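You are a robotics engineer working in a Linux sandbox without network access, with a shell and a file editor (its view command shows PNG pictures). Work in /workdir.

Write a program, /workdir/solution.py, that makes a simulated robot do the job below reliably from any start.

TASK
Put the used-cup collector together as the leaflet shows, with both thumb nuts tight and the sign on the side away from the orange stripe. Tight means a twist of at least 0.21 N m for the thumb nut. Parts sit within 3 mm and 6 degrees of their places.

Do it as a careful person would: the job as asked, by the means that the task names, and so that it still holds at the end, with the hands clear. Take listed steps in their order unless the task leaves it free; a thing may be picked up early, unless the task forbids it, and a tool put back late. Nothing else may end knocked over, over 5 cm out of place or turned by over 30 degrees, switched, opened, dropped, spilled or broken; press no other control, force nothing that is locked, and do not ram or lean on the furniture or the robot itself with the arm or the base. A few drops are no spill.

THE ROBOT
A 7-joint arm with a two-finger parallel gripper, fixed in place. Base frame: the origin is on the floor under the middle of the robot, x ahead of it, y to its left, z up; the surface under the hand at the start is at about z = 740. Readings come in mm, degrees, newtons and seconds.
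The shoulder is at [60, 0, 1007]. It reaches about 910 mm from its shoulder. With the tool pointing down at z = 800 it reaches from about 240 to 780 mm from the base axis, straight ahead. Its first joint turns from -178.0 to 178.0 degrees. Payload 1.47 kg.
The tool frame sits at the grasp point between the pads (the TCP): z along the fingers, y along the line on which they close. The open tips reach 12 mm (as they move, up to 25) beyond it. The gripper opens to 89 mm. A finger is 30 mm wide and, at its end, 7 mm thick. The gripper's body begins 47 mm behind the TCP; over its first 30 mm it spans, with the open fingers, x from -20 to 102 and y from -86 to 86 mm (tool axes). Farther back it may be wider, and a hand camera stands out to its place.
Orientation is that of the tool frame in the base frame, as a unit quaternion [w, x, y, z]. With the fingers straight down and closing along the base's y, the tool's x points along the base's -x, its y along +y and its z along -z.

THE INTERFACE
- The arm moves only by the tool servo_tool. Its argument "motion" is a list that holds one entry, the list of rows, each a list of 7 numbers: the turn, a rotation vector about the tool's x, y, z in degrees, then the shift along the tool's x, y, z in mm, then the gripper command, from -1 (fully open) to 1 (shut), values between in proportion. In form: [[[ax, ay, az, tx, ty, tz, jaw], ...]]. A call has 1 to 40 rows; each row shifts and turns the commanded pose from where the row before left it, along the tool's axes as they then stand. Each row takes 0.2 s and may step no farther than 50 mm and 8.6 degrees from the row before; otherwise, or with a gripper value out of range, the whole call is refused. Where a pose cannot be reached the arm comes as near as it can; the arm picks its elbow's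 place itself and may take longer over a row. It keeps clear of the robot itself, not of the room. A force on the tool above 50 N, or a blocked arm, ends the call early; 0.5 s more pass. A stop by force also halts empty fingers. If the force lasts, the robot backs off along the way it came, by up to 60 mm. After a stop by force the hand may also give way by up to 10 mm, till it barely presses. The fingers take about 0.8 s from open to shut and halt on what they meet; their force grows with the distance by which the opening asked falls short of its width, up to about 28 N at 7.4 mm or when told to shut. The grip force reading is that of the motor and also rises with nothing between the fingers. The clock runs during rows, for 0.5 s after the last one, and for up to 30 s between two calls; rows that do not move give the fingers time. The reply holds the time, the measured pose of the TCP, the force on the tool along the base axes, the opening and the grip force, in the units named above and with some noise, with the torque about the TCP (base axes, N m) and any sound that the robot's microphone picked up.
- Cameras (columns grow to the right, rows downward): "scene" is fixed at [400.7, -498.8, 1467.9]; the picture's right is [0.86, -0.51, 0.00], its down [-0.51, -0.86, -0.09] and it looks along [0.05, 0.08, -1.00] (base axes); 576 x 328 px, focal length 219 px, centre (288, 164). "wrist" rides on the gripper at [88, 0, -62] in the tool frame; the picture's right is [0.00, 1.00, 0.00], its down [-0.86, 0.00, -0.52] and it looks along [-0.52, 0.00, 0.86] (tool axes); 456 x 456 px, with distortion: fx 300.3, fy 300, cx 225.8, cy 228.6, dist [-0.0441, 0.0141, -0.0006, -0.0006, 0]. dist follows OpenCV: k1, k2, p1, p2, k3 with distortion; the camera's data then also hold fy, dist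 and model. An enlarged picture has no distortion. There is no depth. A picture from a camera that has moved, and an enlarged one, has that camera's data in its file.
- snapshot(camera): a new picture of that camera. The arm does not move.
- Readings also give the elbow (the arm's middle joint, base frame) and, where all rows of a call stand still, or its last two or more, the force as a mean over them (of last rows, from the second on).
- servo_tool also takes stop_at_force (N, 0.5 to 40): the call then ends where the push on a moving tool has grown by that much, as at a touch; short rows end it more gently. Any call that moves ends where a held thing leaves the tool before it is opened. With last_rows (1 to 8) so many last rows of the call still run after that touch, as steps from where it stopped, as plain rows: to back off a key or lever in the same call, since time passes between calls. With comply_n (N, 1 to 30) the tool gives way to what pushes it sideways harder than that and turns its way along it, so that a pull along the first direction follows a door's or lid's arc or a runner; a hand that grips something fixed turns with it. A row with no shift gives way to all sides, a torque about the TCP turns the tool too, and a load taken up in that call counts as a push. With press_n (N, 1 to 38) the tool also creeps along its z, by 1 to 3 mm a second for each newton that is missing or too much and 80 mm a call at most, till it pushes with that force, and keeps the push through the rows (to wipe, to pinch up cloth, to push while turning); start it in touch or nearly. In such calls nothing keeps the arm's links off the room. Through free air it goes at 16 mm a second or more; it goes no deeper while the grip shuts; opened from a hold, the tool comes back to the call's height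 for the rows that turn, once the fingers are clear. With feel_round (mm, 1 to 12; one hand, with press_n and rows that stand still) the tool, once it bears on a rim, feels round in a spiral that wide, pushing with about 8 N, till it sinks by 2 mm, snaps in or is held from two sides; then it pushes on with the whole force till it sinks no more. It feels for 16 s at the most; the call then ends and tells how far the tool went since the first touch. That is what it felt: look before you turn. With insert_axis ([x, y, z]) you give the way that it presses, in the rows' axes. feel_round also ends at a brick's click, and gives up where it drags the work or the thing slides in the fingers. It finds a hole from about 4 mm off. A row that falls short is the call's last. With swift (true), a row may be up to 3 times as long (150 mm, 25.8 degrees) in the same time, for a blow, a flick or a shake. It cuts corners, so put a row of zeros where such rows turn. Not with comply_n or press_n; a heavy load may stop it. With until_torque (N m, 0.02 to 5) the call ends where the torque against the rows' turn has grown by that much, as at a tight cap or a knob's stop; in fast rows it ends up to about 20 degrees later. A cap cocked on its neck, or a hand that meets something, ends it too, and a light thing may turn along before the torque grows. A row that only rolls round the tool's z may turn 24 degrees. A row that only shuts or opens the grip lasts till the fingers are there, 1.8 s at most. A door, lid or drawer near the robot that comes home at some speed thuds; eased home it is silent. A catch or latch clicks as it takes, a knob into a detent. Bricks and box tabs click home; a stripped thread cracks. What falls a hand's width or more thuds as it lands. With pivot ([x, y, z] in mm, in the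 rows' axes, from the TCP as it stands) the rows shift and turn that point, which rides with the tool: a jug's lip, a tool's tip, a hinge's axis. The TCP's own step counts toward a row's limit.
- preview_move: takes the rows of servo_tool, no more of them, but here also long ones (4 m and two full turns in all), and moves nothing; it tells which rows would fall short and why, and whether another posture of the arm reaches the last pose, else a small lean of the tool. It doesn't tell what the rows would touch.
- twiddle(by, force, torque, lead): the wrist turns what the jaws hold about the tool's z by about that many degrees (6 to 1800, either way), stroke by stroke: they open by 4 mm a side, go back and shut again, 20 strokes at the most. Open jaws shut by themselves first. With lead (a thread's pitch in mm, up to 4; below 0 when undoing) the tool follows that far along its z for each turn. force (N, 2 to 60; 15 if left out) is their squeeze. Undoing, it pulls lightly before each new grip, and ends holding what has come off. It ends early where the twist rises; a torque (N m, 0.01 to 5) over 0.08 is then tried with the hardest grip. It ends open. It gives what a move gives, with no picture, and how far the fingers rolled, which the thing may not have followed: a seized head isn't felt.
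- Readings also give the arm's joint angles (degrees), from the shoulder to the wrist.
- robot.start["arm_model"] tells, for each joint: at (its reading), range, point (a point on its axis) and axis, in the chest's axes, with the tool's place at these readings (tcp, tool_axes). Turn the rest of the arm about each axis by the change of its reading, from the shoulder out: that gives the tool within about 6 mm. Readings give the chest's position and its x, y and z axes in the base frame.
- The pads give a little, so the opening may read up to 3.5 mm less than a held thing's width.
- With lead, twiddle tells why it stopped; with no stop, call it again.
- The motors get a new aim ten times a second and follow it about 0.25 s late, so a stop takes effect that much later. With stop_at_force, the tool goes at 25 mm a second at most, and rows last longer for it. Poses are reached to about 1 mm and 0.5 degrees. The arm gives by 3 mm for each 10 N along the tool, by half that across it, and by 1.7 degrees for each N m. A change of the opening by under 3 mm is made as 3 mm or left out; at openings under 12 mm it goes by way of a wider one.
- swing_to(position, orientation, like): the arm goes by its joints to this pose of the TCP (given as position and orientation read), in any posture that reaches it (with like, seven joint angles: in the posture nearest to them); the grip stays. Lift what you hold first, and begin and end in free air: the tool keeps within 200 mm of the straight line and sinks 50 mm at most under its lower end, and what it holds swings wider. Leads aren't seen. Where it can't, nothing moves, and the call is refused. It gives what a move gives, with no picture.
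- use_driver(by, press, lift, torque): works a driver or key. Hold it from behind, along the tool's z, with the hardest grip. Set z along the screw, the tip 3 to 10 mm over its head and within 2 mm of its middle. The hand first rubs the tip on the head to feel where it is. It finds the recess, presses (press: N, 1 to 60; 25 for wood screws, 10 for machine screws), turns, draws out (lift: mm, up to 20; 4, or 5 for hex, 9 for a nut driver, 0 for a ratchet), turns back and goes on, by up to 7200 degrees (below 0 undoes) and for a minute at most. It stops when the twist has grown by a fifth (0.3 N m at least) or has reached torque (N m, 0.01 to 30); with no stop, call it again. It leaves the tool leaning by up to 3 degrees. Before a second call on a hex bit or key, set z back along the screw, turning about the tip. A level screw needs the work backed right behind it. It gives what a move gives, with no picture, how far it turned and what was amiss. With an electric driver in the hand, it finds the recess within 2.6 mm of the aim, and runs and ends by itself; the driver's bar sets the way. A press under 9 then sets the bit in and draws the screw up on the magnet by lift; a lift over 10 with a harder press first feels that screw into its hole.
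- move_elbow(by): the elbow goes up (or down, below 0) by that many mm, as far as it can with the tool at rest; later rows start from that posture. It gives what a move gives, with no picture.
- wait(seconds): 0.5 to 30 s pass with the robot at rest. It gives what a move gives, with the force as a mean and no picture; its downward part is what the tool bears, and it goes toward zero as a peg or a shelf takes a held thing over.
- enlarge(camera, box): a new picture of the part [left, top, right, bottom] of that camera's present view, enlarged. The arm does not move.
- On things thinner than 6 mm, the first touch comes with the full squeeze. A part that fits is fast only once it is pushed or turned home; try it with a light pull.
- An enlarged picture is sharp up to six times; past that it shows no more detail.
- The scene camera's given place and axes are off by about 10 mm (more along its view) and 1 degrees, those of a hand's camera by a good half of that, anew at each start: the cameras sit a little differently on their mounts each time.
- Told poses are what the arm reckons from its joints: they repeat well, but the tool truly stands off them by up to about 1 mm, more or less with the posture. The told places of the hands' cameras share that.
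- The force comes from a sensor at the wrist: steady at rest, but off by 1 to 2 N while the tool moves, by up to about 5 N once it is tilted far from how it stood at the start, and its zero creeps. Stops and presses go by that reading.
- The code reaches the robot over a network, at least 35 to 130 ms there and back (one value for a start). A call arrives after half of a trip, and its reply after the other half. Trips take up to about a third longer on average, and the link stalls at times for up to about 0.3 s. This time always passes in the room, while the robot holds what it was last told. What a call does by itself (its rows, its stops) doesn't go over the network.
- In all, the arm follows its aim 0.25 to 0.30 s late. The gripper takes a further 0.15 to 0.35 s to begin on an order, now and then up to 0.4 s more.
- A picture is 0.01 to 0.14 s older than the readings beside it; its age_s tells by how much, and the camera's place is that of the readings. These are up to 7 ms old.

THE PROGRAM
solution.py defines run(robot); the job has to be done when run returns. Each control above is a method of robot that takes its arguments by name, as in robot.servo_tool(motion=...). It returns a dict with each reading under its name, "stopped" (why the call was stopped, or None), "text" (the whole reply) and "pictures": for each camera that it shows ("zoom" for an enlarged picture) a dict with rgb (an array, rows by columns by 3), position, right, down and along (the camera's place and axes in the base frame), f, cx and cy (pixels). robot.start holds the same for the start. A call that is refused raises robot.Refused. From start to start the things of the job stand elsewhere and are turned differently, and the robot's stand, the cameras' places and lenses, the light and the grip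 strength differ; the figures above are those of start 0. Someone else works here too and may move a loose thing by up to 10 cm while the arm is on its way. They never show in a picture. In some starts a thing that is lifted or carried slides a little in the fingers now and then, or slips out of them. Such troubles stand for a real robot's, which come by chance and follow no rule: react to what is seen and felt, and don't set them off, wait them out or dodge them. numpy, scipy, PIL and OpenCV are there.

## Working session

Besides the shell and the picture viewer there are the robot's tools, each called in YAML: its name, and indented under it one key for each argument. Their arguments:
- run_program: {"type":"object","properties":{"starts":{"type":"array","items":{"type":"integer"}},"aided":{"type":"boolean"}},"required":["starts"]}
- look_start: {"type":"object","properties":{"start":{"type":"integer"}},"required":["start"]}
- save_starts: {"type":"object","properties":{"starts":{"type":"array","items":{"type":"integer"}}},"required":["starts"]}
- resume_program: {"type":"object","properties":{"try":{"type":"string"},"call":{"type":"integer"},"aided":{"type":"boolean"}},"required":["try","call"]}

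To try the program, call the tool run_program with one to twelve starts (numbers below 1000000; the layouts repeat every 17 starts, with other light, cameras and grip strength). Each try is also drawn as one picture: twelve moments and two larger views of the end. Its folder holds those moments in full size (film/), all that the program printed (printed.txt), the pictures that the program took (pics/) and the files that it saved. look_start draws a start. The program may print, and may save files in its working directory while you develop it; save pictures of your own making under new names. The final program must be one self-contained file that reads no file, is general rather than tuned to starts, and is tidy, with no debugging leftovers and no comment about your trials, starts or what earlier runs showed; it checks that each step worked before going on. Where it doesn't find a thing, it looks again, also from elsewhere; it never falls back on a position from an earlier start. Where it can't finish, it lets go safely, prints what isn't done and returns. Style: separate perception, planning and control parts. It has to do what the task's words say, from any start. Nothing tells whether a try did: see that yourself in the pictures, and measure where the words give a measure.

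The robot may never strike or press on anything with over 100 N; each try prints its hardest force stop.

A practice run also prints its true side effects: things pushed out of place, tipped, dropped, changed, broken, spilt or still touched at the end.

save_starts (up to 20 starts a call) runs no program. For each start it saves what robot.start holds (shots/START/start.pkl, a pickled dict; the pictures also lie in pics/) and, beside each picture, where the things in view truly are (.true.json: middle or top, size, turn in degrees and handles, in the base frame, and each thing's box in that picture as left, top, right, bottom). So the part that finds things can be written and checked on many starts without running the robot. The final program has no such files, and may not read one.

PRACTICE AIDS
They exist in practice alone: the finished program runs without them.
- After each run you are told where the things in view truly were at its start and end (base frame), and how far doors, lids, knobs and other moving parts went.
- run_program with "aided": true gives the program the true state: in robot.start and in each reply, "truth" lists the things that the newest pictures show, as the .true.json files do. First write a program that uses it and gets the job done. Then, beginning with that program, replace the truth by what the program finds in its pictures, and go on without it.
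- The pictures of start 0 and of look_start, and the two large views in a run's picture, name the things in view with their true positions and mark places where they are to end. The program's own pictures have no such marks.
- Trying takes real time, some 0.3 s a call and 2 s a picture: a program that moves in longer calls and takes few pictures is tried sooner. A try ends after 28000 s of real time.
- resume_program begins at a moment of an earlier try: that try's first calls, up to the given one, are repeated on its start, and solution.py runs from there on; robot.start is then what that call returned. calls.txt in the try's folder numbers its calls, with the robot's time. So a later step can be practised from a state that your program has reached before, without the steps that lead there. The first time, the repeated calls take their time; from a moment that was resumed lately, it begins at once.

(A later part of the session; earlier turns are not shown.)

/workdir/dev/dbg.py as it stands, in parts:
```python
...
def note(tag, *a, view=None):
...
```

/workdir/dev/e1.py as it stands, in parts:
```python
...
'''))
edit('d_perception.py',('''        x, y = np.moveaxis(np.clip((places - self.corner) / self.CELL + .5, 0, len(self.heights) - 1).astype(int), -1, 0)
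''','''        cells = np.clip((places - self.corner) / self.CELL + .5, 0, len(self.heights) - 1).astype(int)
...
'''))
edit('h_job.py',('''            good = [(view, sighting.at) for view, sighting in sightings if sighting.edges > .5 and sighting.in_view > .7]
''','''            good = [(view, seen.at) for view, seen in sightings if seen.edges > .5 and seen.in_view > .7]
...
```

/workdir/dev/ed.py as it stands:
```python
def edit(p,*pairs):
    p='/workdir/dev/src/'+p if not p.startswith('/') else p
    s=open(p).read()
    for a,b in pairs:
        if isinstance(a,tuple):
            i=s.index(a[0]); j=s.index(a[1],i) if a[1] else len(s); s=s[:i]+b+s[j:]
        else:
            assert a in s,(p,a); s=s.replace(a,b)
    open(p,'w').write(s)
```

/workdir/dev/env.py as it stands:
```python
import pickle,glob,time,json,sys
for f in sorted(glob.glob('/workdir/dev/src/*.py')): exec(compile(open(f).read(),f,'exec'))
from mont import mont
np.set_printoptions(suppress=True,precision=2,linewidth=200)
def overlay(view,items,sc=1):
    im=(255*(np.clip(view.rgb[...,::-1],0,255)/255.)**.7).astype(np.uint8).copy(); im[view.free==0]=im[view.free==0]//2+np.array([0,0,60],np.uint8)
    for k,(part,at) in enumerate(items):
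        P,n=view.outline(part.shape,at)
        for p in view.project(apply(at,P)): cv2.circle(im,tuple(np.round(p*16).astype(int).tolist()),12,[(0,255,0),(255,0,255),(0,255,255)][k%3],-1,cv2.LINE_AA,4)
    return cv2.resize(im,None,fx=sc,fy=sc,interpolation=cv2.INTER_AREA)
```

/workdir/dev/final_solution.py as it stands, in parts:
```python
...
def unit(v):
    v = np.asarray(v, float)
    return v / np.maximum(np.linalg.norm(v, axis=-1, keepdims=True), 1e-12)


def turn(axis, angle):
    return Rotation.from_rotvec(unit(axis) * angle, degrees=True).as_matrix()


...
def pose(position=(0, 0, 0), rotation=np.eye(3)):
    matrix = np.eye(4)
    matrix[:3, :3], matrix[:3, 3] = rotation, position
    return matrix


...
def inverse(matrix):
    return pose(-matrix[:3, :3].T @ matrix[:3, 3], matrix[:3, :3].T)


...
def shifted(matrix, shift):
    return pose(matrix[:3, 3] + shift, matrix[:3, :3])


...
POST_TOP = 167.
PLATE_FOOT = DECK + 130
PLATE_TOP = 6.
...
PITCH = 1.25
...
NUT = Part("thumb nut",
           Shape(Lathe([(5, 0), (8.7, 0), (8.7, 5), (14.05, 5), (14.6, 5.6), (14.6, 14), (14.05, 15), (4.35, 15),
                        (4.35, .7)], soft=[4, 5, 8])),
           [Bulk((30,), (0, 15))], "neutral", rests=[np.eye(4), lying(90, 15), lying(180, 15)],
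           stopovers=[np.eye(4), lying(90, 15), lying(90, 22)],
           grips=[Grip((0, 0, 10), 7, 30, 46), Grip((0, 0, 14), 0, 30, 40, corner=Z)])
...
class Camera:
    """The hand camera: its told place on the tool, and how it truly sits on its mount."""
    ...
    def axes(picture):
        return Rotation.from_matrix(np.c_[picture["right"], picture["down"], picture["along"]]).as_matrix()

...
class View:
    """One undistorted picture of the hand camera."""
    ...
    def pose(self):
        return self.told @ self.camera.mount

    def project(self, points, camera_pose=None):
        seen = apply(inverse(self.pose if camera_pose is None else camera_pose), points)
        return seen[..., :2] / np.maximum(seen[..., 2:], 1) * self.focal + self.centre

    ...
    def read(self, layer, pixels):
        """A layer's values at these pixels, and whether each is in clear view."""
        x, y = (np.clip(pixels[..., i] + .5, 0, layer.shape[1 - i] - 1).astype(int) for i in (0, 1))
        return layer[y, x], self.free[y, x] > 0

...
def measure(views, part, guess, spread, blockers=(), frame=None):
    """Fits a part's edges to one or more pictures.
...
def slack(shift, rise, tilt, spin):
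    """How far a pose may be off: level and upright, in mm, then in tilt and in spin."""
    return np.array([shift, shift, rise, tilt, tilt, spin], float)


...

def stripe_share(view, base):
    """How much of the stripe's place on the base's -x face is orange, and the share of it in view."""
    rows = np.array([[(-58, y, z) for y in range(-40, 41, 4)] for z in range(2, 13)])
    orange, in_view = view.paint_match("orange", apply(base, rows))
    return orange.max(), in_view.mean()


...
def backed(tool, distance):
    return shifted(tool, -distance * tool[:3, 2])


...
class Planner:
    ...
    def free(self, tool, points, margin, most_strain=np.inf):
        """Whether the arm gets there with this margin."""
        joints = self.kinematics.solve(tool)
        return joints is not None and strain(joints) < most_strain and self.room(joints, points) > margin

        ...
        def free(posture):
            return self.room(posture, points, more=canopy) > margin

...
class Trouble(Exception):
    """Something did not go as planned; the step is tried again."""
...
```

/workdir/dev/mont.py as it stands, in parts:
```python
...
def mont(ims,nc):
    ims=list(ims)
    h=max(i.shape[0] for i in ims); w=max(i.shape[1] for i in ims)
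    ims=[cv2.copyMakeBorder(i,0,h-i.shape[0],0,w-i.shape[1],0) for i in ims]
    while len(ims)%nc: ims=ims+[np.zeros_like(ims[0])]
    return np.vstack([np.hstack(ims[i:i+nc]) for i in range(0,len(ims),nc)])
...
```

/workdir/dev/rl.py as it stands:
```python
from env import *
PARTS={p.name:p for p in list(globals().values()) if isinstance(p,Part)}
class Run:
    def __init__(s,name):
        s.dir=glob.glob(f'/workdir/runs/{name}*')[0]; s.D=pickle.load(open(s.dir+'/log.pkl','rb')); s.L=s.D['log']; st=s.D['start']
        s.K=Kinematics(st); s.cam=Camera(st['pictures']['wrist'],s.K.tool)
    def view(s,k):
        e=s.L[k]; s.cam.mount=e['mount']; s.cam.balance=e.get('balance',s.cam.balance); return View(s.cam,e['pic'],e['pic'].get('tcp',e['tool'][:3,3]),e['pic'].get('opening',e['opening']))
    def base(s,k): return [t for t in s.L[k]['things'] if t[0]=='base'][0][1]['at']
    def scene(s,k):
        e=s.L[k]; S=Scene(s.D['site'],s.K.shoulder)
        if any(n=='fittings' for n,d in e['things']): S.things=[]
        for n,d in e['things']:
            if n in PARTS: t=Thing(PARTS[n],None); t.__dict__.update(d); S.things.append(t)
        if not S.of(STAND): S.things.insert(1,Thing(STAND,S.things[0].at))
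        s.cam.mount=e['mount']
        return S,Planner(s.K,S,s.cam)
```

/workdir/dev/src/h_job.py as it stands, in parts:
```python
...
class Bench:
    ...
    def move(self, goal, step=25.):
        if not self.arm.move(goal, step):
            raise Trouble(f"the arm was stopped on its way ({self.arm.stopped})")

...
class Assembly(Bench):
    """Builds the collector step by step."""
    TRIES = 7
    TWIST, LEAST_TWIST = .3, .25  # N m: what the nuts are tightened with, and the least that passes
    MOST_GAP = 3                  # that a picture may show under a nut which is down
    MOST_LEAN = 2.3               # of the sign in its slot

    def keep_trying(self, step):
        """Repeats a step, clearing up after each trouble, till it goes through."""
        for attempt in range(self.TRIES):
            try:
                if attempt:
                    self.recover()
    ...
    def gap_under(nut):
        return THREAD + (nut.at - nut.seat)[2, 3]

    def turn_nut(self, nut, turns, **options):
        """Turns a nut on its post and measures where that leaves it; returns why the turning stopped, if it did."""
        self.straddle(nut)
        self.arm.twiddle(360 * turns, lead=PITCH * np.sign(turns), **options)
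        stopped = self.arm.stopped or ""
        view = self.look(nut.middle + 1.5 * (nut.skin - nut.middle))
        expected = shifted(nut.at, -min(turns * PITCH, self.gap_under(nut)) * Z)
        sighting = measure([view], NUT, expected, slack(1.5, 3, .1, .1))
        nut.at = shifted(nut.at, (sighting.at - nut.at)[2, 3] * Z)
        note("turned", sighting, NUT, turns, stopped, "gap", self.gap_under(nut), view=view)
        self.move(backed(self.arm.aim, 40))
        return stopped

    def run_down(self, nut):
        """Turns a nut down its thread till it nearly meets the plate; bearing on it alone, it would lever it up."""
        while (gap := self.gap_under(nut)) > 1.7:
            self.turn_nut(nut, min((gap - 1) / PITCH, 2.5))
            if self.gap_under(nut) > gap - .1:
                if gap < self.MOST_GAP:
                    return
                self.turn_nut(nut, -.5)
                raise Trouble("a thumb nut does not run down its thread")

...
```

```bash
cd /workdir/dev; cat > gap.py <<'E'
from rl import *
def nut_gap(view, nut, full=False):
    away = unit((nut[:3, 3] - view.pose[:3, 3]) * [1, 1, 0])
    arc = np.array([turn(Z, angle) @ away for angle in range(-50, 51, 5)])
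    gaps = np.arange(-2, 10, .05)
    tips = nut[:3, 3] + (POST_TOP - PLATE_FOOT - PLATE_TOP - gaps)[:, None, None] * Z
    on, off = (view.read(view.rgb.sum(2) + 12, view.project(tips + radius * arc))[0] for radius in (2.8, 3.6))
    contrast = np.convolve(np.log(on / off).mean(1), np.ones(9) / 9, "same")
    return gaps[contrast.argmax()], contrast.max()
if __name__=='__main__':
  rows=[];ims=[]
  for d in sorted(glob.glob('/workdir/runs/0[34]*')):
    if not glob.glob(d+'/log.pkl'): continue
    try: R=Run(d.split('/')[-1])
    except Exception as e: continue
    old=[l.strip().split('gap')[-1] for l in open(d+'/notes.txt') if ' turned:' in l] if glob.glob(d+'/notes.txt') else []
    tw=[l for l in open(d+'/notes.txt') if ' turned:' in l] if old else []
    out=[]
    for k,e in enumerate(R.L):
        if e['tag']=='turned' and e['pic'] is not None:
            v=R.view(k); at=e['items'][0][1]
            at=measure([v],NUT,at,slack(1.5,3,.1,.1)).at
            g,c=nut_gap(v,at); i=len(out)
            out.append('%s%s %.2f(c%.2f|%s)'%('+' if (inverse(R.base(k))@at)[1,3]>0 else '-','T' if i<len(tw) and 'twist' in tw[i] else '',g,c,old[i].strip() if i<len(old) else ''))
    if out: print(d[-12:],' '.join(out),flush=True)
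E
time python gap.py
```

```text
032_start113 + 4.20(c2.11|4.34) + 1.30(c1.50|1.44) - 4.20(c1.70|4.99) - 1.30(c1.21|1.98) - 0.10(c1.11|0.58) -T -0.25(c1.01|0.03) + 0.05(c1.14|1.70) +T -0.15(c1.02|0.34) -T -0.15(c0.99|0.43)
032_start114 + 4.10(c2.13|4.86) + 1.15(c1.42|1.84) + 0.25(c1.08|0.97) - 4.20(c1.77|5.35) - 1.25(c1.37|2.89) - -0.25(c1.02|1.08) -T -0.10(c1.24|1.52) +T -0.15(c1.11|0.54) -T -0.15(c1.25|1.13)
035_start111 + 4.20(c2.34|4.47) + 1.20(c1.32|1.36) - 4.25(c1.77|5.27) - 1.20(c1.44|2.13) - 0.10(c1.19|1.36) -T -0.25(c1.05|1.10) +T -0.10(c1.32|0.21) -T -0.15(c0.83|0.35)
035_start112 + 4.20(c1.81|5.07) + 1.10(c1.34|1.79) + 0.25(c1.30|1.02) - 4.20(c1.77|5.42) - 1.10(c1.22|2.41) - -0.20(c1.07|0.95) -T -0.20(c0.78|0.86) +T -0.20(c1.10|0.52) -T -0.15(c0.79|0.73)
035_start113 + 4.20(c2.09|4.53) + 1.25(c1.51|1.50) - 4.20(c1.74|5.02) - 1.25(c1.28|1.94) - 0.15(c0.98|1.13) -T -0.25(c0.99|0.61) +T -0.15(c1.06|0.65) -T -0.15(c0.77|0.61)
035_start115 + 4.20(c1.36|4.39) + 1.05(c1.32|1.55) - 4.15(c1.66|4.44) - 1.10(c1.16|1.59) -T -0.35(c1.10|-0.10) +T -0.20(c1.12|0.20) -T -0.20(c0.92|0.25)
035_start116 + 4.10(c1.84|5.24) + 1.15(c1.34|1.99) + 0.05(c1.22|0.21) - 4.20(c1.58|4.78) - 1.15(c1.21|1.46) -T -0.10(c0.96|0.13) +T -0.15(c0.92|0.90) -T -0.05(c0.85|-0.01)
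035_start117 + 4.25(c1.58|4.48) + 1.20(c1.22|1.39) - 4.25(c1.51|5.48) - 1.20(c1.25|2.52) - 0.00(c0.92|1.81) - -0.25(c0.99|0.92) -T -0.15(c0.81|1.53) + -0.10(c1.22|0.26) -T 0.00(c0.84|1.58)
035_start118 + 4.20(c1.90|4.00) + 1.30(c1.52|1.14) - 4.25(c1.91|5.00) - 1.35(c1.62|2.17) - 0.00(c1.27|0.43) -T -0.25(c1.23|-0.09) +T 0.00(c0.83|0.30) -T 0.05(c0.88|0.71)
035_start119 + 4.25(c1.82|3.85) + 1.40(c1.79|1.36) - 4.25(c1.66|4.90) - 1.20(c1.32|1.89) - 0.20(c1.17|0.61) -T -0.30(c1.06|0.66) +T -0.05(c1.17|0.37) -T -0.10(c0.85|1.15)
036_start112 + 4.05(c2.53|4.83) + 1.10(c1.30|1.57) - 4.20(c1.84|6.01) - 1.30(c1.24|2.92) - -0.35(c1.08|0.52) -T -0.30(c0.80|0.29) + -0.20(c1.02|0.55) -T -0.20(c0.80|0.14)
036_start113 + 4.20(c1.79|4.94) + 1.25(c1.58|1.65) - 4.20(c1.74|4.51) - 1.30(c1.26|1.40) -T -0.20(c0.78|-0.18) +T -0.10(c1.07|0.61) -T -0.15(c0.81|0.41)
036_start120 + 4.05(c2.05|4.88) + 1.15(c0.97|1.67) - 4.15(c1.55|6.30) - 1.30(c1.21|3.35) - -0.25(c0.81|0.24) -T -0.35(c1.09|0.74) +T -0.20(c0.80|0.58) -T -0.25(c1.08|0.59)
036_start121 + 4.00(c2.46|5.56) + 1.15(c1.17|1.82) + 0.20(c0.98|0.99) - 4.20(c1.56|6.14) - 1.15(c1.09|2.70) - -0.25(c0.79|0.94) -T -0.30(c0.84|0.49) +T -0.25(c1.08|0.53) -T -0.25(c0.79|0.69)
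036_start122 + 4.20(c1.89|4.47) + 1.20(c1.02|1.63) - 4.25(c1.61|5.03) - 1.15(c1.25|2.06) - 0.00(c1.22|0.95) -T -0.25(c1.13|0.33) +T -0.15(c1.17|1.09) -T -0.20(c0.88|0.69)
036_start123 + 4.25(c1.95|5.27) + 1.30(c1.41|2.12) + 0.00(c0.98|0.88) - 4.20(c1.79|5.65) - 1.20(c1.40|2.25) - -0.15(c1.22|0.67) -T -0.25(c0.88|0.92) +T -0.20(c0.97|0.82) -T -0.20(c0.86|0.89)
036_start124 + 4.20(c1.89|4.35) + 1.10(c1.41|1.29) - 4.25(c1.59|4.59) - 1.15(c1.29|1.55) -T -0.20(c0.86|1.09) + -0.05(c0.81|0.50) -T -0.20(c0.88|0.98)
036_start125 + 4.25(c1.83|5.30) + 1.25(c1.58|2.18) + -0.10(c1.11|0.91) - 4.30(c1.73|5.08) - 1.25(c1.44|1.87) - 0.25(c1.23|0.55) -T -0.15(c1.19|0.25) +T -0.15(c1.05|0.99) -T -0.15(c0.98|0.35)
036_start126 + 4.25(c1.78|4.12) + 1.20(c1.08|1.05) - 4.35(c1.98|5.67) - 1.20(c1.07|2.53) - -0.25(c0.99|0.99) -T -0.25(c1.07|0.64) +T -0.15(c1.25|-0.32) -T -0.15(c1.07|0.75)
036_start127 + 4.20(c2.42|4.79) + 1.25(c1.36|1.52) - 4.25(c1.74|4.59) - 1.20(c1.32|1.40) -T -0.25(c1.03|0.46) +T -0.10(c0.82|0.46) -T -0.15(c1.04|0.23)
037_start128 + 4.25(c1.72|4.61) + 1.25(c1.29|1.17) - 4.25(c1.54|5.37) - 1.20(c1.34|2.04) - 0.10(c1.07|1.41) -T -0.30(c1.10|1.06) +T -0.10(c1.27|0.09) -T -0.10(c0.98|1.40)
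037_start131 + 4.30(c1.90|4.48) + 1.20(c1.67|1.52) - 4.30(c1.72|4.72) - 1.25(c1.51|1.86) - 0.25(c0.84|1.10) -T -0.25(c1.10|0.09) +T -0.15(c1.31|0.33) -T -0.20(c1.26|0.65)
037_start132 + 4.20(c1.81|4.63) + 1.15(c1.33|1.32) - 4.20(c1.74|4.46) - 1.15(c1.28|1.61) -T -0.05(c0.86|1.30) +T -0.15(c0.98|0.11) -T -0.05(c0.86|1.05)
037_start134 + 4.20(c1.70|4.64) + 1.15(c1.12|1.62) - 4.20(c1.44|5.23) - 1.05(c1.20|2.14) - 0.10(c1.16|1.50) -T -0.30(c1.11|0.63) +T -0.15(c1.22|0.54) -T -0.25(c1.00|0.52)
038_start130 + 4.15(c1.69|5.02) + 1.15(c1.03|2.22) + -0.20(c1.16|0.92) - 4.15(c1.81|5.14) - 1.15(c1.29|1.76) - 0.35(c0.80|0.91) -T -0.20(c1.02|0.58) +T -0.25(c1.26|0.85) -T 0.05(c0.86|0.46)
041_start147 + 4.20(c1.82|4.33) + 1.20(c1.25|1.49) - 4.20(c1.60|4.52) - 1.20(c1.00|1.43) -T -0.20(c0.89|0.49) +T -0.15(c0.92|0.46) -T -0.20(c0.96|0.52)
041_start148 + 4.15(c1.63|4.38) + 1.15(c1.22|1.41) - 4.15(c2.19|5.10) - 1.05(c1.46|2.09) - 0.00(c1.22|0.61) -T -0.25(c1.09|0.59) +T -0.05(c1.04|0.31) -T -0.25(c1.19|0.61)
041_start149 + 4.20(c2.00|5.19) + 1.20(c1.06|1.85) + 0.20(c1.37|1.00) - 4.20(c1.51|4.99) - 1.20(c1.06|2.08) - 0.00(c1.17|1.91) - -0.25(c1.22|1.75) - -0.25(c1.20|0.57) -T -0.25(c1.16|0.73) +T -0.20(c1.14|0.50) -T -0.15(c0.85|0.81)
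041_start150 + 4.20(c2.28|4.19) + 1.25(c1.42|1.07) - 4.20(c2.16|5.23) - 1.20(c1.47|2.04) - 0.05(c1.21|0.82) -T -0.25(c1.14|0.64) +T -0.10(c1.12|0.15) -T -0.20(c1.25|1.02)
041_start151 + 4.20(c1.97|4.31) + 1.20(c1.24|1.38) - 4.20(c1.95|4.16) - 1.20(c1.47|1.16) -T -0.25(c0.87|0.03) +T -0.15(c1.28|0.25) -T -0.20(c0.90|0.03)
041_start152 + 4.15(c1.72|5.04) + 1.10(c1.18|1.82) + 0.15(c1.19|1.08) - 4.10(c1.62|4.75) - 1.15(c1.28|1.54) -T -0.25(c1.11|0.48) +T -0.20(c1.10|0.71) -T -0.05(c1.05|0.57)
041_start153 + 4.20(c1.73|4.32) + 1.20(c1.38|1.44) - 4.20(c1.71|4.50) - 1.15(c1.45|1.61) -T -0.25(c1.16|0.24) +T -0.15(c1.26|0.02) -T -0.20(c1.28|0.24)
042_start154 + 4.20(c1.75|4.74) + 1.20(c1.24|1.91) + 0.15(c1.14|0.90) - 4.25(c1.92|5.25) - 1.20(c1.52|2.05) - 0.05(c1.22|1.04) -T -0.20(c1.19|0.77) +T -0.15(c1.36|0.97) -T -0.20(c0.82|0.73)
042_start155 + 4.20(c1.73|4.85) + 1.10(c1.40|1.77) + 0.30(c1.26|0.79) - 4.20(c1.76|4.86) - 1.15(c1.36|1.91) - 0.15(c1.17|0.39) -T -0.25(c1.09|0.26) +T -0.15(c0.96|0.53) -T -0.05(c0.95|0.05)
042_start156 + 4.15(c1.51|4.50) + 1.10(c1.15|1.39) - 4.20(c1.61|5.04) - 1.05(c1.26|1.66) -T -0.20(c0.79|0.35) +T -0.15(c0.88|0.27) -T -0.20(c1.19|0.18)
042_start157 + 4.20(c1.84|5.21) + 1.20(c1.21|2.12) + -0.05(c1.32|0.74) - 4.20(c1.71|5.38) - 1.15(c1.33|2.46) - -0.20(c1.01|0.65) -T -0.25(c0.87|0.49) +T -0.20(c1.20|0.65) -T -0.25(c1.04|0.57)
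042_start158 + 4.20(c1.38|4.70) + 1.15(c1.12|1.48) - 4.20(c1.38|6.61) - 1.10(c1.14|3.56) - -0.20(c0.81|1.62) -T -0.30(c0.94|2.14) +T -0.20(c1.18|0.91) -T -0.25(c0.97|2.42) - -0.25(c1.05|0.91) -T -0.20(c1.00|2.58) - -0.25(c1.04|1.17) -T -0.20(c1.02|2.23)
042_start159 + 4.20(c1.70|4.54) + 1.10(c1.43|1.38) - 4.20(c1.54|4.42) - 1.15(c1.27|1.12) -T -0.30(c1.16|-0.33) +T -0.15(c0.96|0.55) -T -0.25(c1.00|-0.01)
042_start163 + 4.05(c2.17|5.08) + 1.10(c1.22|2.11) + -0.10(c1.14|0.84) - 4.15(c1.81|5.30) - 1.10(c1.21|1.83) - 0.25(c1.05|1.60) -T -0.25(c0.85|0.86) +T -0.25(c1.12|0.70) -T -0.10(c0.86|1.26)
046_start164 + 4.20(c1.89|4.27) + 1.25(c1.37|1.19) - 4.25(c1.50|3.80) - 1.50(c1.67|2.04) - 0.75(c1.18|2.69) -T -0.25(c0.88|-0.81) +T -0.15(c0.88|-0.04) -T -0.20(c1.17|-0.31)
046_start165 + 4.25(c2.00|4.90) + 1.20(c1.64|1.75) + 0.35(c1.03|1.38) - 4.25(c2.07|5.09) - 1.20(c1.50|1.88) - 0.25(c1.25|1.62) -T -0.15(c1.22|0.74) +T -0.10(c1.17|0.40) -T -0.20(c1.18|1.38)
046_start166 + 4.20(c2.09|4.90) + 1.25(c1.14|1.45) - 4.20(c1.51|4.48) - 1.15(c1.24|1.36) -T -0.30(c1.17|0.14) +T -0.10(c0.92|0.38) -T -0.20(c1.02|-0.05)
046_start167 + 4.15(c2.02|5.10) + 1.20(c1.06|1.96) + 0.10(c1.06|1.11) - 4.20(c1.72|5.22) - 1.15(c1.28|1.94) - 0.20(c1.12|2.09) -T -0.15(c1.05|2.07) +T -0.20(c1.04|0.82) -T -0.20(c1.11|2.41)
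046_start168 + 4.20(c1.88|5.26) + 1.25(c1.26|2.40) + -0.30(c0.93|0.99) - 4.30(c2.01|4.48) - 1.30(c1.53|1.32) -T -0.15(c0.96|0.13) +T -0.20(c0.99|0.92) -T -0.15(c1.12|0.44)
046_start169 + 4.10(c2.14|4.47) + 1.10(c1.38|1.25) - 4.45(c1.64|6.43) - 1.55(c1.44|3.31) - -0.35(c1.08|0.15) -T -0.30(c0.95|-0.16) +T -0.10(c1.19|1.10) -T -0.20(c0.97|-0.11)
real	1m19.391s
user	1m14.032s
sys	0m4.257s
```

```bash
cd /workdir/dev; cat > gap170.py <<'E'
from gap import *
R=Run('046_start168')
P='/workdir/runs/047_start170/pics/'
def load(n):
    j=json.load(open(P+n+'.json')); j=j.get('camera',j); j['rgb']=cv2.imread(P+n+'.png')[...,::-1].copy(); return j
for n in ['333','342','351','360','368','378','387','395','405','414']:
    p=load(n+'_zoom')
    told=pose(p['position'],Camera.axes(p)); tool=told@inverse(R.cam.on_tool); R.cam.mount=np.eye(4)
    v=View(R.cam,p,tool[:3,3],40)
    best=max((measure([v],NUT,pose(tool[:3,3]+tool[:3,:3]@[dx,0,dz]),slack(3,3,.1,.1)) for dx in(-6,0,6) for dz in (0,6,12)),key=lambda s:s.merit)
    print(n,'%.2f'%best.merit,best.at[:3,3],'gap %.2f contrast %.2f'%nut_gap(v,best.at))
for name in '046_start164','046_start165','046_start167','042_start158','041_start149':
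    R=Run(name)
    for k,e in enumerate(R.L):
        if e['tag']=='fitted' and e['items'][0][0]=='thumb nut': print(name,'just put on: gap %.2f contrast %.2f'%nut_gap(R.view(k),e['items'][0][1]))
E
python gap170.py
```

```text
333 0.53 [ 436.11 -284.22  927.32] gap 9.95 contrast -0.00
342 0.26 [ 439.91 -302.14  911.87] gap 9.90 contrast 0.19
351 0.48 [ 427.41 -282.39  924.32] gap 9.95 contrast -0.00
360 0.48 [ 230.23 -514.78  918.91] gap 8.50 contrast 0.58
368 0.21 [ 222.3  -489.02  927.19] gap 4.60 contrast 0.00
378 0.23 [ 210.71 -498.6   943.61] gap 8.10 contrast 0.00
387 0.38 [ 209.77 -498.73  942.7 ] gap 3.25 contrast 0.00
395 0.31 [ 210.04 -503.85  943.88] gap 8.45 contrast 0.12
405 0.34 [ 230.23 -515.39  919.29] gap 9.45 contrast 0.54
414 0.38 [ 207.84 -497.66  942.33] gap 4.60 contrast 0.00
046_start164 just put on: gap 7.55 contrast 1.52
046_start164 just put on: gap 7.40 contrast 1.11
046_start165 just put on: gap 7.45 contrast 1.48
046_start165 just put on: gap 7.80 contrast 1.23
046_start167 just put on: gap 7.65 contrast 1.80
046_start167 just put on: gap 7.65 contrast 1.49
042_start158 just put on: gap 7.40 contrast 1.76
042_start158 just put on: gap 7.40 contrast 0.83
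041_start149 just put on: gap 7.55 contrast 1.64
041_start149 just put on: gap 7.20 contrast 1.82
```

```bash
cd /workdir/dev; cat > gap170.py <<'E'
from gap import *
R=Run('046_start168')
P='/workdir/runs/047_start170/pics/'
def load(n):
    j=json.load(open(P+n+'.json')); j=j.get('camera',j); j['rgb']=cv2.imread(P+n+'.png')[...,::-1].copy(); return j
ims=[]
for n in ['333','342','351','360','368','378','387','395','405','414']:
    p=load(n+'_zoom')
    told=pose(p['position'],Camera.axes(p)); tool=told@inverse(R.cam.on_tool); R.cam.mount=np.eye(4)
    v=View(R.cam,p,tool[:3,3],80); v.free[4:-4,4:-4]=1
    ray=unit(told[:3,:3]@np.r_[(np.array([228,228])-v.centre)/v.focal,1])
    best=max((measure([v],NUT,pose(told[:3,3]+d*ray-(7+dz)*Z),slack(2,3,.5,.1)) for d in range(80,135,6) for dz in(-4,0,4)),key=lambda s:s.merit)
    print(n,'%.2f'%best.merit,best.at[:3,3],'gap %.2f contrast %.2f'%nut_gap(v,best.at)); ims.append(overlay(v,[(NUT,best.at)],.6))
cv2.imwrite('/tmp/g170.png',mont(ims,5))
E
python gap170.py
```

```text
333 0.37 [ 438.58 -307.35  908.27] gap 4.05 contrast 1.85
342 0.47 [ 442.05 -304.17  905.09] gap 1.05 contrast 1.34
351 0.30 [ 437.7  -307.52  903.57] gap -0.85 contrast 1.08
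360 0.58 [ 230.06 -515.29  918.95] gap 8.20 contrast 0.56
368 0.60 [ 224.9  -482.6   924.63] gap 8.75 contrast 0.59
378 0.36 [ 229.37 -514.9   918.24] gap 9.15 contrast 0.53
387 0.58 [ 229.87 -515.02  918.87] gap 8.50 contrast 0.55
395 0.45 [ 226.07 -482.71  924.68] gap 8.65 contrast 0.56
405 0.35 [ 229.94 -515.4   918.84] gap 9.15 contrast 0.53
414 0.52 [ 229.74 -515.31  919.16] gap 8.65 contrast 0.56
```

```bash
cd /workdir/dev; cat > e9.py <<'E'
from ed import edit
edit('d_perception.py',('''def stripe_share(view, base):''','''def nut_gap(view, nut):
    """The gap under a nut at about this pose, told by where the post's bright tip shows in it; None if it doesn't."""
    away = unit((nut[:3, 3] - view.pose[:3, 3]) * [1, 1, 0])
    far_rim = np.array([turn(Z, angle) @ away for angle in range(-50, 51, 5)])
    gaps = np.arange(-2, 10, .05)
    tips = nut[:3, 3] + (POST_TOP - PLATE_FOOT - PLATE_TOP - gaps)[:, None, None] * Z
    on, off = (view.read(view.rgb.sum(2) + 12, view.project(tips + radius * far_rim))[0] for radius in (2.8, 3.6))
    contrast = np.convolve(np.log(on / off).mean(1), np.ones(9) / 9, "same")
    return gaps[contrast.argmax()] if contrast.max() > .4 else None


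def stripe_share(view, base):'''))
edit('h_job.py',('''    MOST_GAP = 3                  # that a picture may show under a nut which is down''',
'''    MOST_GAP = 1.5                # that a picture may show under a nut which is down'''),
('''        expected = shifted(nut.at, -min(turns * PITCH, self.gap_under(nut)) * Z)
        sighting = measure([view], NUT, expected, slack(1.5, 3, .1, .1))
        nut.at = shifted(nut.at, (sighting.at - nut.at)[2, 3] * Z)
        note("turned", sighting, NUT, turns, stopped, "gap", self.gap_under(nut), view=view)
        self.move(backed(self.arm.aim, 40))
        return stopped
''','''        self.move(backed(self.arm.aim, 40))
        nut.at = shifted(nut.at, -min(turns * PITCH, self.gap_under(nut)) * Z)
        sighting = measure([view], NUT, nut.at, slack(1.5, 3, .1, .1))
        gap = nut_gap(view, sighting.at)
        note("turned", sighting, NUT, turns, stopped, "gap", gap, view=view)
        if gap is None:
            raise Trouble("no post shows in a thumb nut")
        nut.at = shifted(nut.at, (gap - self.gap_under(nut)) * Z)
        return stopped
'''),
('''            self.turn_nut(nut, min((gap - 1) / PITCH, 2.5))
            if self.gap_under(nut) > gap - .1:
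                if gap < self.MOST_GAP:
                    return
                self.turn_nut(nut, -.5)
''','''            self.turn_nut(nut, min((gap - 1.1) / PITCH, 2.5))
            if self.gap_under(nut) > gap - .2:
                self.turn_nut(nut, -.5)
'''))
E
python e9.py && python final.py && cp final_solution.py ../solution.py && cd .. && python -m py_compile solution.py && wc -l solution.py && md5sum solution.py && grep -n "def turn_nut" -A40 solution.py; cat dev/final.py | head -40
```

```text
2083 lines; long: []
unused: ['_', '__init__', 'run']
edges {'eye'}
[] []
2083 solution.py
9e5832d34f88e70abab72db1a561bc63  solution.py
1964:    def turn_nut(self, nut, turns, **options):
1965-        """Turns a nut on its post and measures where that leaves it; returns why the turning stopped, if it did."""
1966-        self.straddle(nut)
1967-        self.arm.twiddle(360 * turns, lead=PITCH * np.sign(turns), **options)
1968-        stopped = self.arm.stopped or ""
1969-        view = self.look(nut.middle + 1.5 * (nut.skin - nut.middle))
1970-        self.move(backed(self.arm.aim, 40))
1971-        nut.at = shifted(nut.at, -min(turns * PITCH, self.gap_under(nut)) * Z)
1972-        sighting = measure([view], NUT, nut.at, slack(1.5, 3, .1, .1))
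1973-        gap = nut_gap(view, sighting.at)
1974-        if gap is None:
1975-            raise Trouble("no post shows in a thumb nut")
1976-        nut.at = shifted(nut.at, (gap - self.gap_under(nut)) * Z)
1977-        return stopped
1978-
1979-    def run_down(self, nut):
1980-        """Turns a nut down its thread till it nearly meets the plate; bearing on it alone, it would lever it up."""
1981-        while (gap := self.gap_under(nut)) > 1.7:
1982-            self.turn_nut(nut, min((gap - 1.1) / PITCH, 2.5))
1983-            if self.gap_under(nut) > gap - .2:
1984-                self.turn_nut(nut, -.5)
1985-                raise Trouble("a thumb nut does not run down its thread")
1986-
1987-    def tighten(self, nut):
1988-        stopped = self.turn_nut(nut, 2.5, torque=self.TWIST)
1989-        told = re.search(r"about ([\d.]+) N m", stopped)
1990-        if "torque asked for" not in stopped and not (told and float(told[1]) >= self.LEAST_TWIST):
1991-            raise Trouble("a thumb nut has not taken the full twist")
1992-        if self.gap_under(nut) > self.MOST_GAP:
1993-            self.turn_nut(nut, -1)
1994-            raise Trouble("a thumb nut is fast but not down on the plate")
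1995-
1996-    def stand_straight(self, sign):
1997-        """The sign has play in its slot: while it leans, one finger eases it just past upright."""
1998-        self.straddle(sign)
1999-        around, across, grip = self.arm.aim, sign.at[:3, 0], SIGN.grips[0]
2000-        touch, past, pushed = (grip.opening - grip.width) / 2, dict.fromkeys(SIDES, 1.2), None
2001-        for _ in range(9):
2002-            view = self.look(sign.skin)
2003-            guesses = [sign.at @ pose(rotation=turn(Y, angle)) for angle in (-3.5, 0, 3.5)]
2004-            sighting = max((measure([view], SIGN, guess, np.array([.7, 1, .5, .5, 2, .5]), self.others(sign), sign.at)
import glob,re,ast,subprocess
s=''.join(open(f).read() for f in sorted(glob.glob('/workdir/dev/src/*.py')))
s=''.join(l for l in s.splitlines(True) if not re.search(r'\bnote\(',l))
s=s.rstrip()+'\n'
ast.parse(s); open('/workdir/dev/final_solution.py','w').write(s)
print(len(s.splitlines()),'lines; long:',[(i+1,len(l)) for i,l in enumerate(s.splitlines()) if len(l)>120])
t=ast.parse(s)
names=[n.id for n in ast.walk(t) if isinstance(n,ast.Name) and isinstance(n.ctx,ast.Load)]+[n.attr for n in ast.walk(t) if isinstance(n,ast.Attribute) and isinstance(n.ctx,ast.Load)]
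defs={n.name for n in ast.walk(t) if isinstance(n,(ast.FunctionDef,ast.ClassDef))}|{n.id for n in ast.walk(t) if isinstance(n,ast.Name) and isinstance(n.ctx,ast.Store)}|{n.attr for n in ast.walk(t) if isinstance(n,ast.Attribute) and isinstance(n.ctx,ast.Store)}|{(a.asname or a.name) for n in ast.walk(t) if isinstance(n,(ast.Import,ast.ImportFrom)) for a in n.names}
print('unused:',sorted(d for d in defs if d not in names))
for f in ast.walk(t):
    if isinstance(f,ast.FunctionDef):
        st={n.id for n in ast.walk(f) if isinstance(n,ast.Name) and isinstance(n.ctx,ast.Store)}|{a.arg for a in f.args.args}; ld={n.id for n in ast.walk(f) if isinstance(n,ast.Name) and isinstance(n.ctx,ast.Load)}
        if st-ld-{'_','self'}: print(f.name,st-ld-{'_','self'})
print([ (i+1,l) for i,l in enumerate(s.splitlines()) if l!=l.rstrip()], re.findall(r'\n{4,}.*',s))
```

run_program:
  starts: [170,180,181]

```text
start 170: the program ran to its end; ended at 1469 s after 604 calls; force stops 0; side effects: none; picture: runs/048_start170/film.png
truly, at the start (base frame, mm): drain bottle middle [173.0, -573.0, 800.0], turned -164.0 degrees; top plate middle [220.0, -269.0, 761.0], turned 44.0 degrees; cup tube middle [388.0, -100.0, 805.0], turned -139.0 degrees; cup tube middle [614.0, -239.0, 805.0], turned 16.0 degrees; drain funnel middle [81.0, -691.0, 759.0], turned -26.0 degrees; strainer middle [23.0, -477.0, 752.0], turned -57.0 degrees; cup sign middle [22.0, -567.0, 795.0], turned -135.0 degrees; thumb nut middle [111.0, -524.0, 747.0], turned -105.0 degrees; thumb nut middle [60.0, -407.0, 747.0], turned -39.0 degrees; cup collector base middle [325.0, -396.0, 824.0], turned -135.0 degrees; cup collector leaflet middle [455.0, -526.0, 973.0], turned -135.0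 degrees
truly, at the end (base frame, mm): top plate middle [324.0, -394.0, 895.0], turned -136.0 degrees; cup tube middle [265.0, -451.0, 819.0], turned 160.0 degrees; cup tube middle [382.0, -337.0, 819.0], turned -120.0 degrees; drain funnel middle [324.0, -394.0, 903.0], turned 44.0 degrees; strainer middle [323.0, -394.0, 939.0], turned 47.0 degrees; cup sign middle [356.0, -428.0, 945.0], turned -136.0 degrees; thumb nut middle [217.0, -496.0, 897.0], turned -79.0 degrees; thumb nut middle [429.0, -292.0, 897.0], turned 36.0 degrees; cup collector leaflet middle [455.0, -526.0, 973.0], turned -135.0 degrees; cup collector base middle [323.0, -394.0, 824.0], turned -136.0 degrees
truly, parts that move: brown tea-break box left inner wall turns from 90 (shut) to 0 (open) degrees: 0 at the start, 0 to 0 on the way, 0 at the end; brown tea-break box left lid wing turns from 90 (shut) to 0 (open) degrees: 0 at the start, 0 to 0 on the way, 0 at the end; brown tea-break box left back ear turns from 90 (shut) to 0 (open) degrees: 0 at the start, 0 to 0 on the way, 0 at the end; brown tea-break box left wall top turns from 90 (shut) to 0 (open) degrees: 0 at the start, 0 to 0 on the way, 0 at the end; brown tea-break box left outer wall turns from 90 (shut) to 0 (open) degrees: -0 at the start, -0 to -0 on the way, -0 at the end
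Trying again: the arm was stopped on its way (stopped in row 3: the held thing left the tool; the commanded pose is now the measured one).
Trying again: the arm was stopped on its way (the held thing left the tool; the commanded pose is now the measured one).
Trying again: the thumb nut does not seem to sit in its place.
The collector is put together.

start 180: the program ran to its end; ended at 943 s after 438 calls; force stops 0; side effects: none; picture: runs/048_start180/film.png
truly, at the start (base frame, mm): drain bottle middle [253.0, -533.0, 800.0], turned -41.0 degrees; top plate middle [315.0, -244.0, 761.0], turned -135.0 degrees; cup tube middle [637.0, -28.0, 805.0], turned 29.0 degrees; cup tube middle [711.0, -210.0, 805.0], turned 84.0 degrees; drain funnel middle [377.0, -721.0, 775.0], turned 153.0 degrees; strainer middle [209.0, -455.0, 752.0], turned -147.0 degrees; cup sign middle [128.0, -531.0, 795.0], turned -135.0 degrees; thumb nut middle [128.0, -436.0, 747.0], turned -124.0 degrees; thumb nut middle [61.0, -496.0, 747.0], turned 128.0 degrees; cup collector leaflet middle [561.0, -491.0, 973.0], turned -135.0 degrees; cup collector base middle [431.0, -361.0, 824.0], turned -135.0 degrees
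truly, at the end (base frame, mm): top plate middle [431.0, -361.0, 895.0], turned -135.0 degrees; cup tube middle [490.0, -303.0, 819.0], turned -46.0 degrees; cup tube middle [373.0, -419.0, 819.0], turned -6.0 degrees; drain funnel middle [431.0, -361.0, 903.0], turned 168.0 degrees; strainer middle [430.0, -361.0, 939.0], turned -127.0 degrees; cup sign middle [463.0, -394.0, 945.0], turned -135.0 degrees; thumb nut middle [327.0, -464.0, 897.0], turned -12.0 degrees; thumb nut middle [535.0, -257.0, 897.0], turned -24.0 degrees; cup collector leaflet middle [561.0, -491.0, 973.0], turned -135.0 degrees; cup collector base middle [431.0, -361.0, 824.0], turned -135.0 degrees
truly, parts that move: brown tea-break box left inner wall turns from 90 (shut) to 0 (open) degrees: 0 at the start, 0 to 0 on the way, 0 at the end; brown tea-break box left wall top turns from 90 (shut) to 0 (open) degrees: 0 at the start, 0 to 0 on the way, 0 at the end; brown tea-break box left lid wing turns from 90 (shut) to 0 (open) degrees: 0 at the start, 0 to 0 on the way, 0 at the end; brown tea-break box left outer wall turns from 90 (shut) to 0 (open) degrees: -0 at the start, -0 to -0 on the way, -0 at the end
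The collector is put together.

start 181: the program ran to its end; ended at 1005 s after 434 calls; force stops 0; side effects: none; picture: runs/048_start181/film.png
truly, at the start (base frame, mm): drain bottle middle [212.0, -519.0, 800.0], turned -139.0 degrees; top plate middle [243.0, -244.0, 761.0], turned -132.0 degrees; cup tube middle [437.0, -82.0, 805.0], turned 145.0 degrees; cup tube middle [645.0, -130.0, 805.0], turned 137.0 degrees; drain funnel middle [116.0, -561.0, 775.0], turned -32.0 degrees; strainer middle [181.0, -674.0, 752.0], turned -154.0 degrees; cup sign middle [57.0, -531.0, 795.0], turned -135.0 degrees; thumb nut middle [162.0, -481.0, 747.0], turned 57.0 degrees; thumb nut middle [28.0, -500.0, 747.0], turned -95.0 degrees; cup collector leaflet middle [490.0, -491.0, 973.0], turned -135.0 degrees; cup collector base middle [361.0, -361.0, 824.0], turned -135.0 degrees
truly, at the end (base frame, mm): top plate middle [360.0, -361.0, 895.0], turned -135.0 degrees; cup tube middle [302.0, -418.0, 819.0], turned 69.0 degrees; cup tube middle [418.0, -302.0, 819.0], turned -133.0 degrees; drain funnel middle [359.0, -361.0, 903.0], turned 163.0 degrees; strainer middle [359.0, -362.0, 939.0], turned 130.0 degrees; cup sign middle [392.0, -393.0, 945.0], turned -135.0 degrees; thumb nut middle [256.0, -464.0, 897.0], turned 34.0 degrees; thumb nut middle [464.0, -256.0, 897.0], turned 25.0 degrees; cup collector leaflet middle [490.0, -491.0, 973.0], turned -135.0 degrees; cup collector base middle [360.0, -360.0, 824.0], turned -135.0 degrees
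truly, parts that move: brown tea-break box left inner wall turns from 90 (shut) to 0 (open) degrees: 0 at the start, 0 to 0 on the way, 0 at the end; brown tea-break box left wall top turns from 90 (shut) to 0 (open) degrees: 0 at the start, 0 to 0 on the way, 0 at the end; brown tea-break box left outer wall turns from 90 (shut) to 0 (open) degrees: -0 at the start, -0 to -0 on the way, -0 at the end; brown tea-break box left front ear turns from 90 (shut) to 0 (open) degrees: -0 at the start, -0 to -0 on the way, -0 at the end
The collector is put together.
```

```bash
cd /workdir; md5sum solution.py dev/final_solution.py runs/048_start181/solution.py; ls runs | tail -4; rm -rf dev/src_bak9; cp -r dev/src dev/src_bak9
```

```text
9e5832d34f88e70abab72db1a561bc63  solution.py
9e5832d34f88e70abab72db1a561bc63  dev/final_solution.py
9e5832d34f88e70abab72db1a561bc63  runs/048_start181/solution.py
047_start179
048_start170
048_start180
048_start181
```

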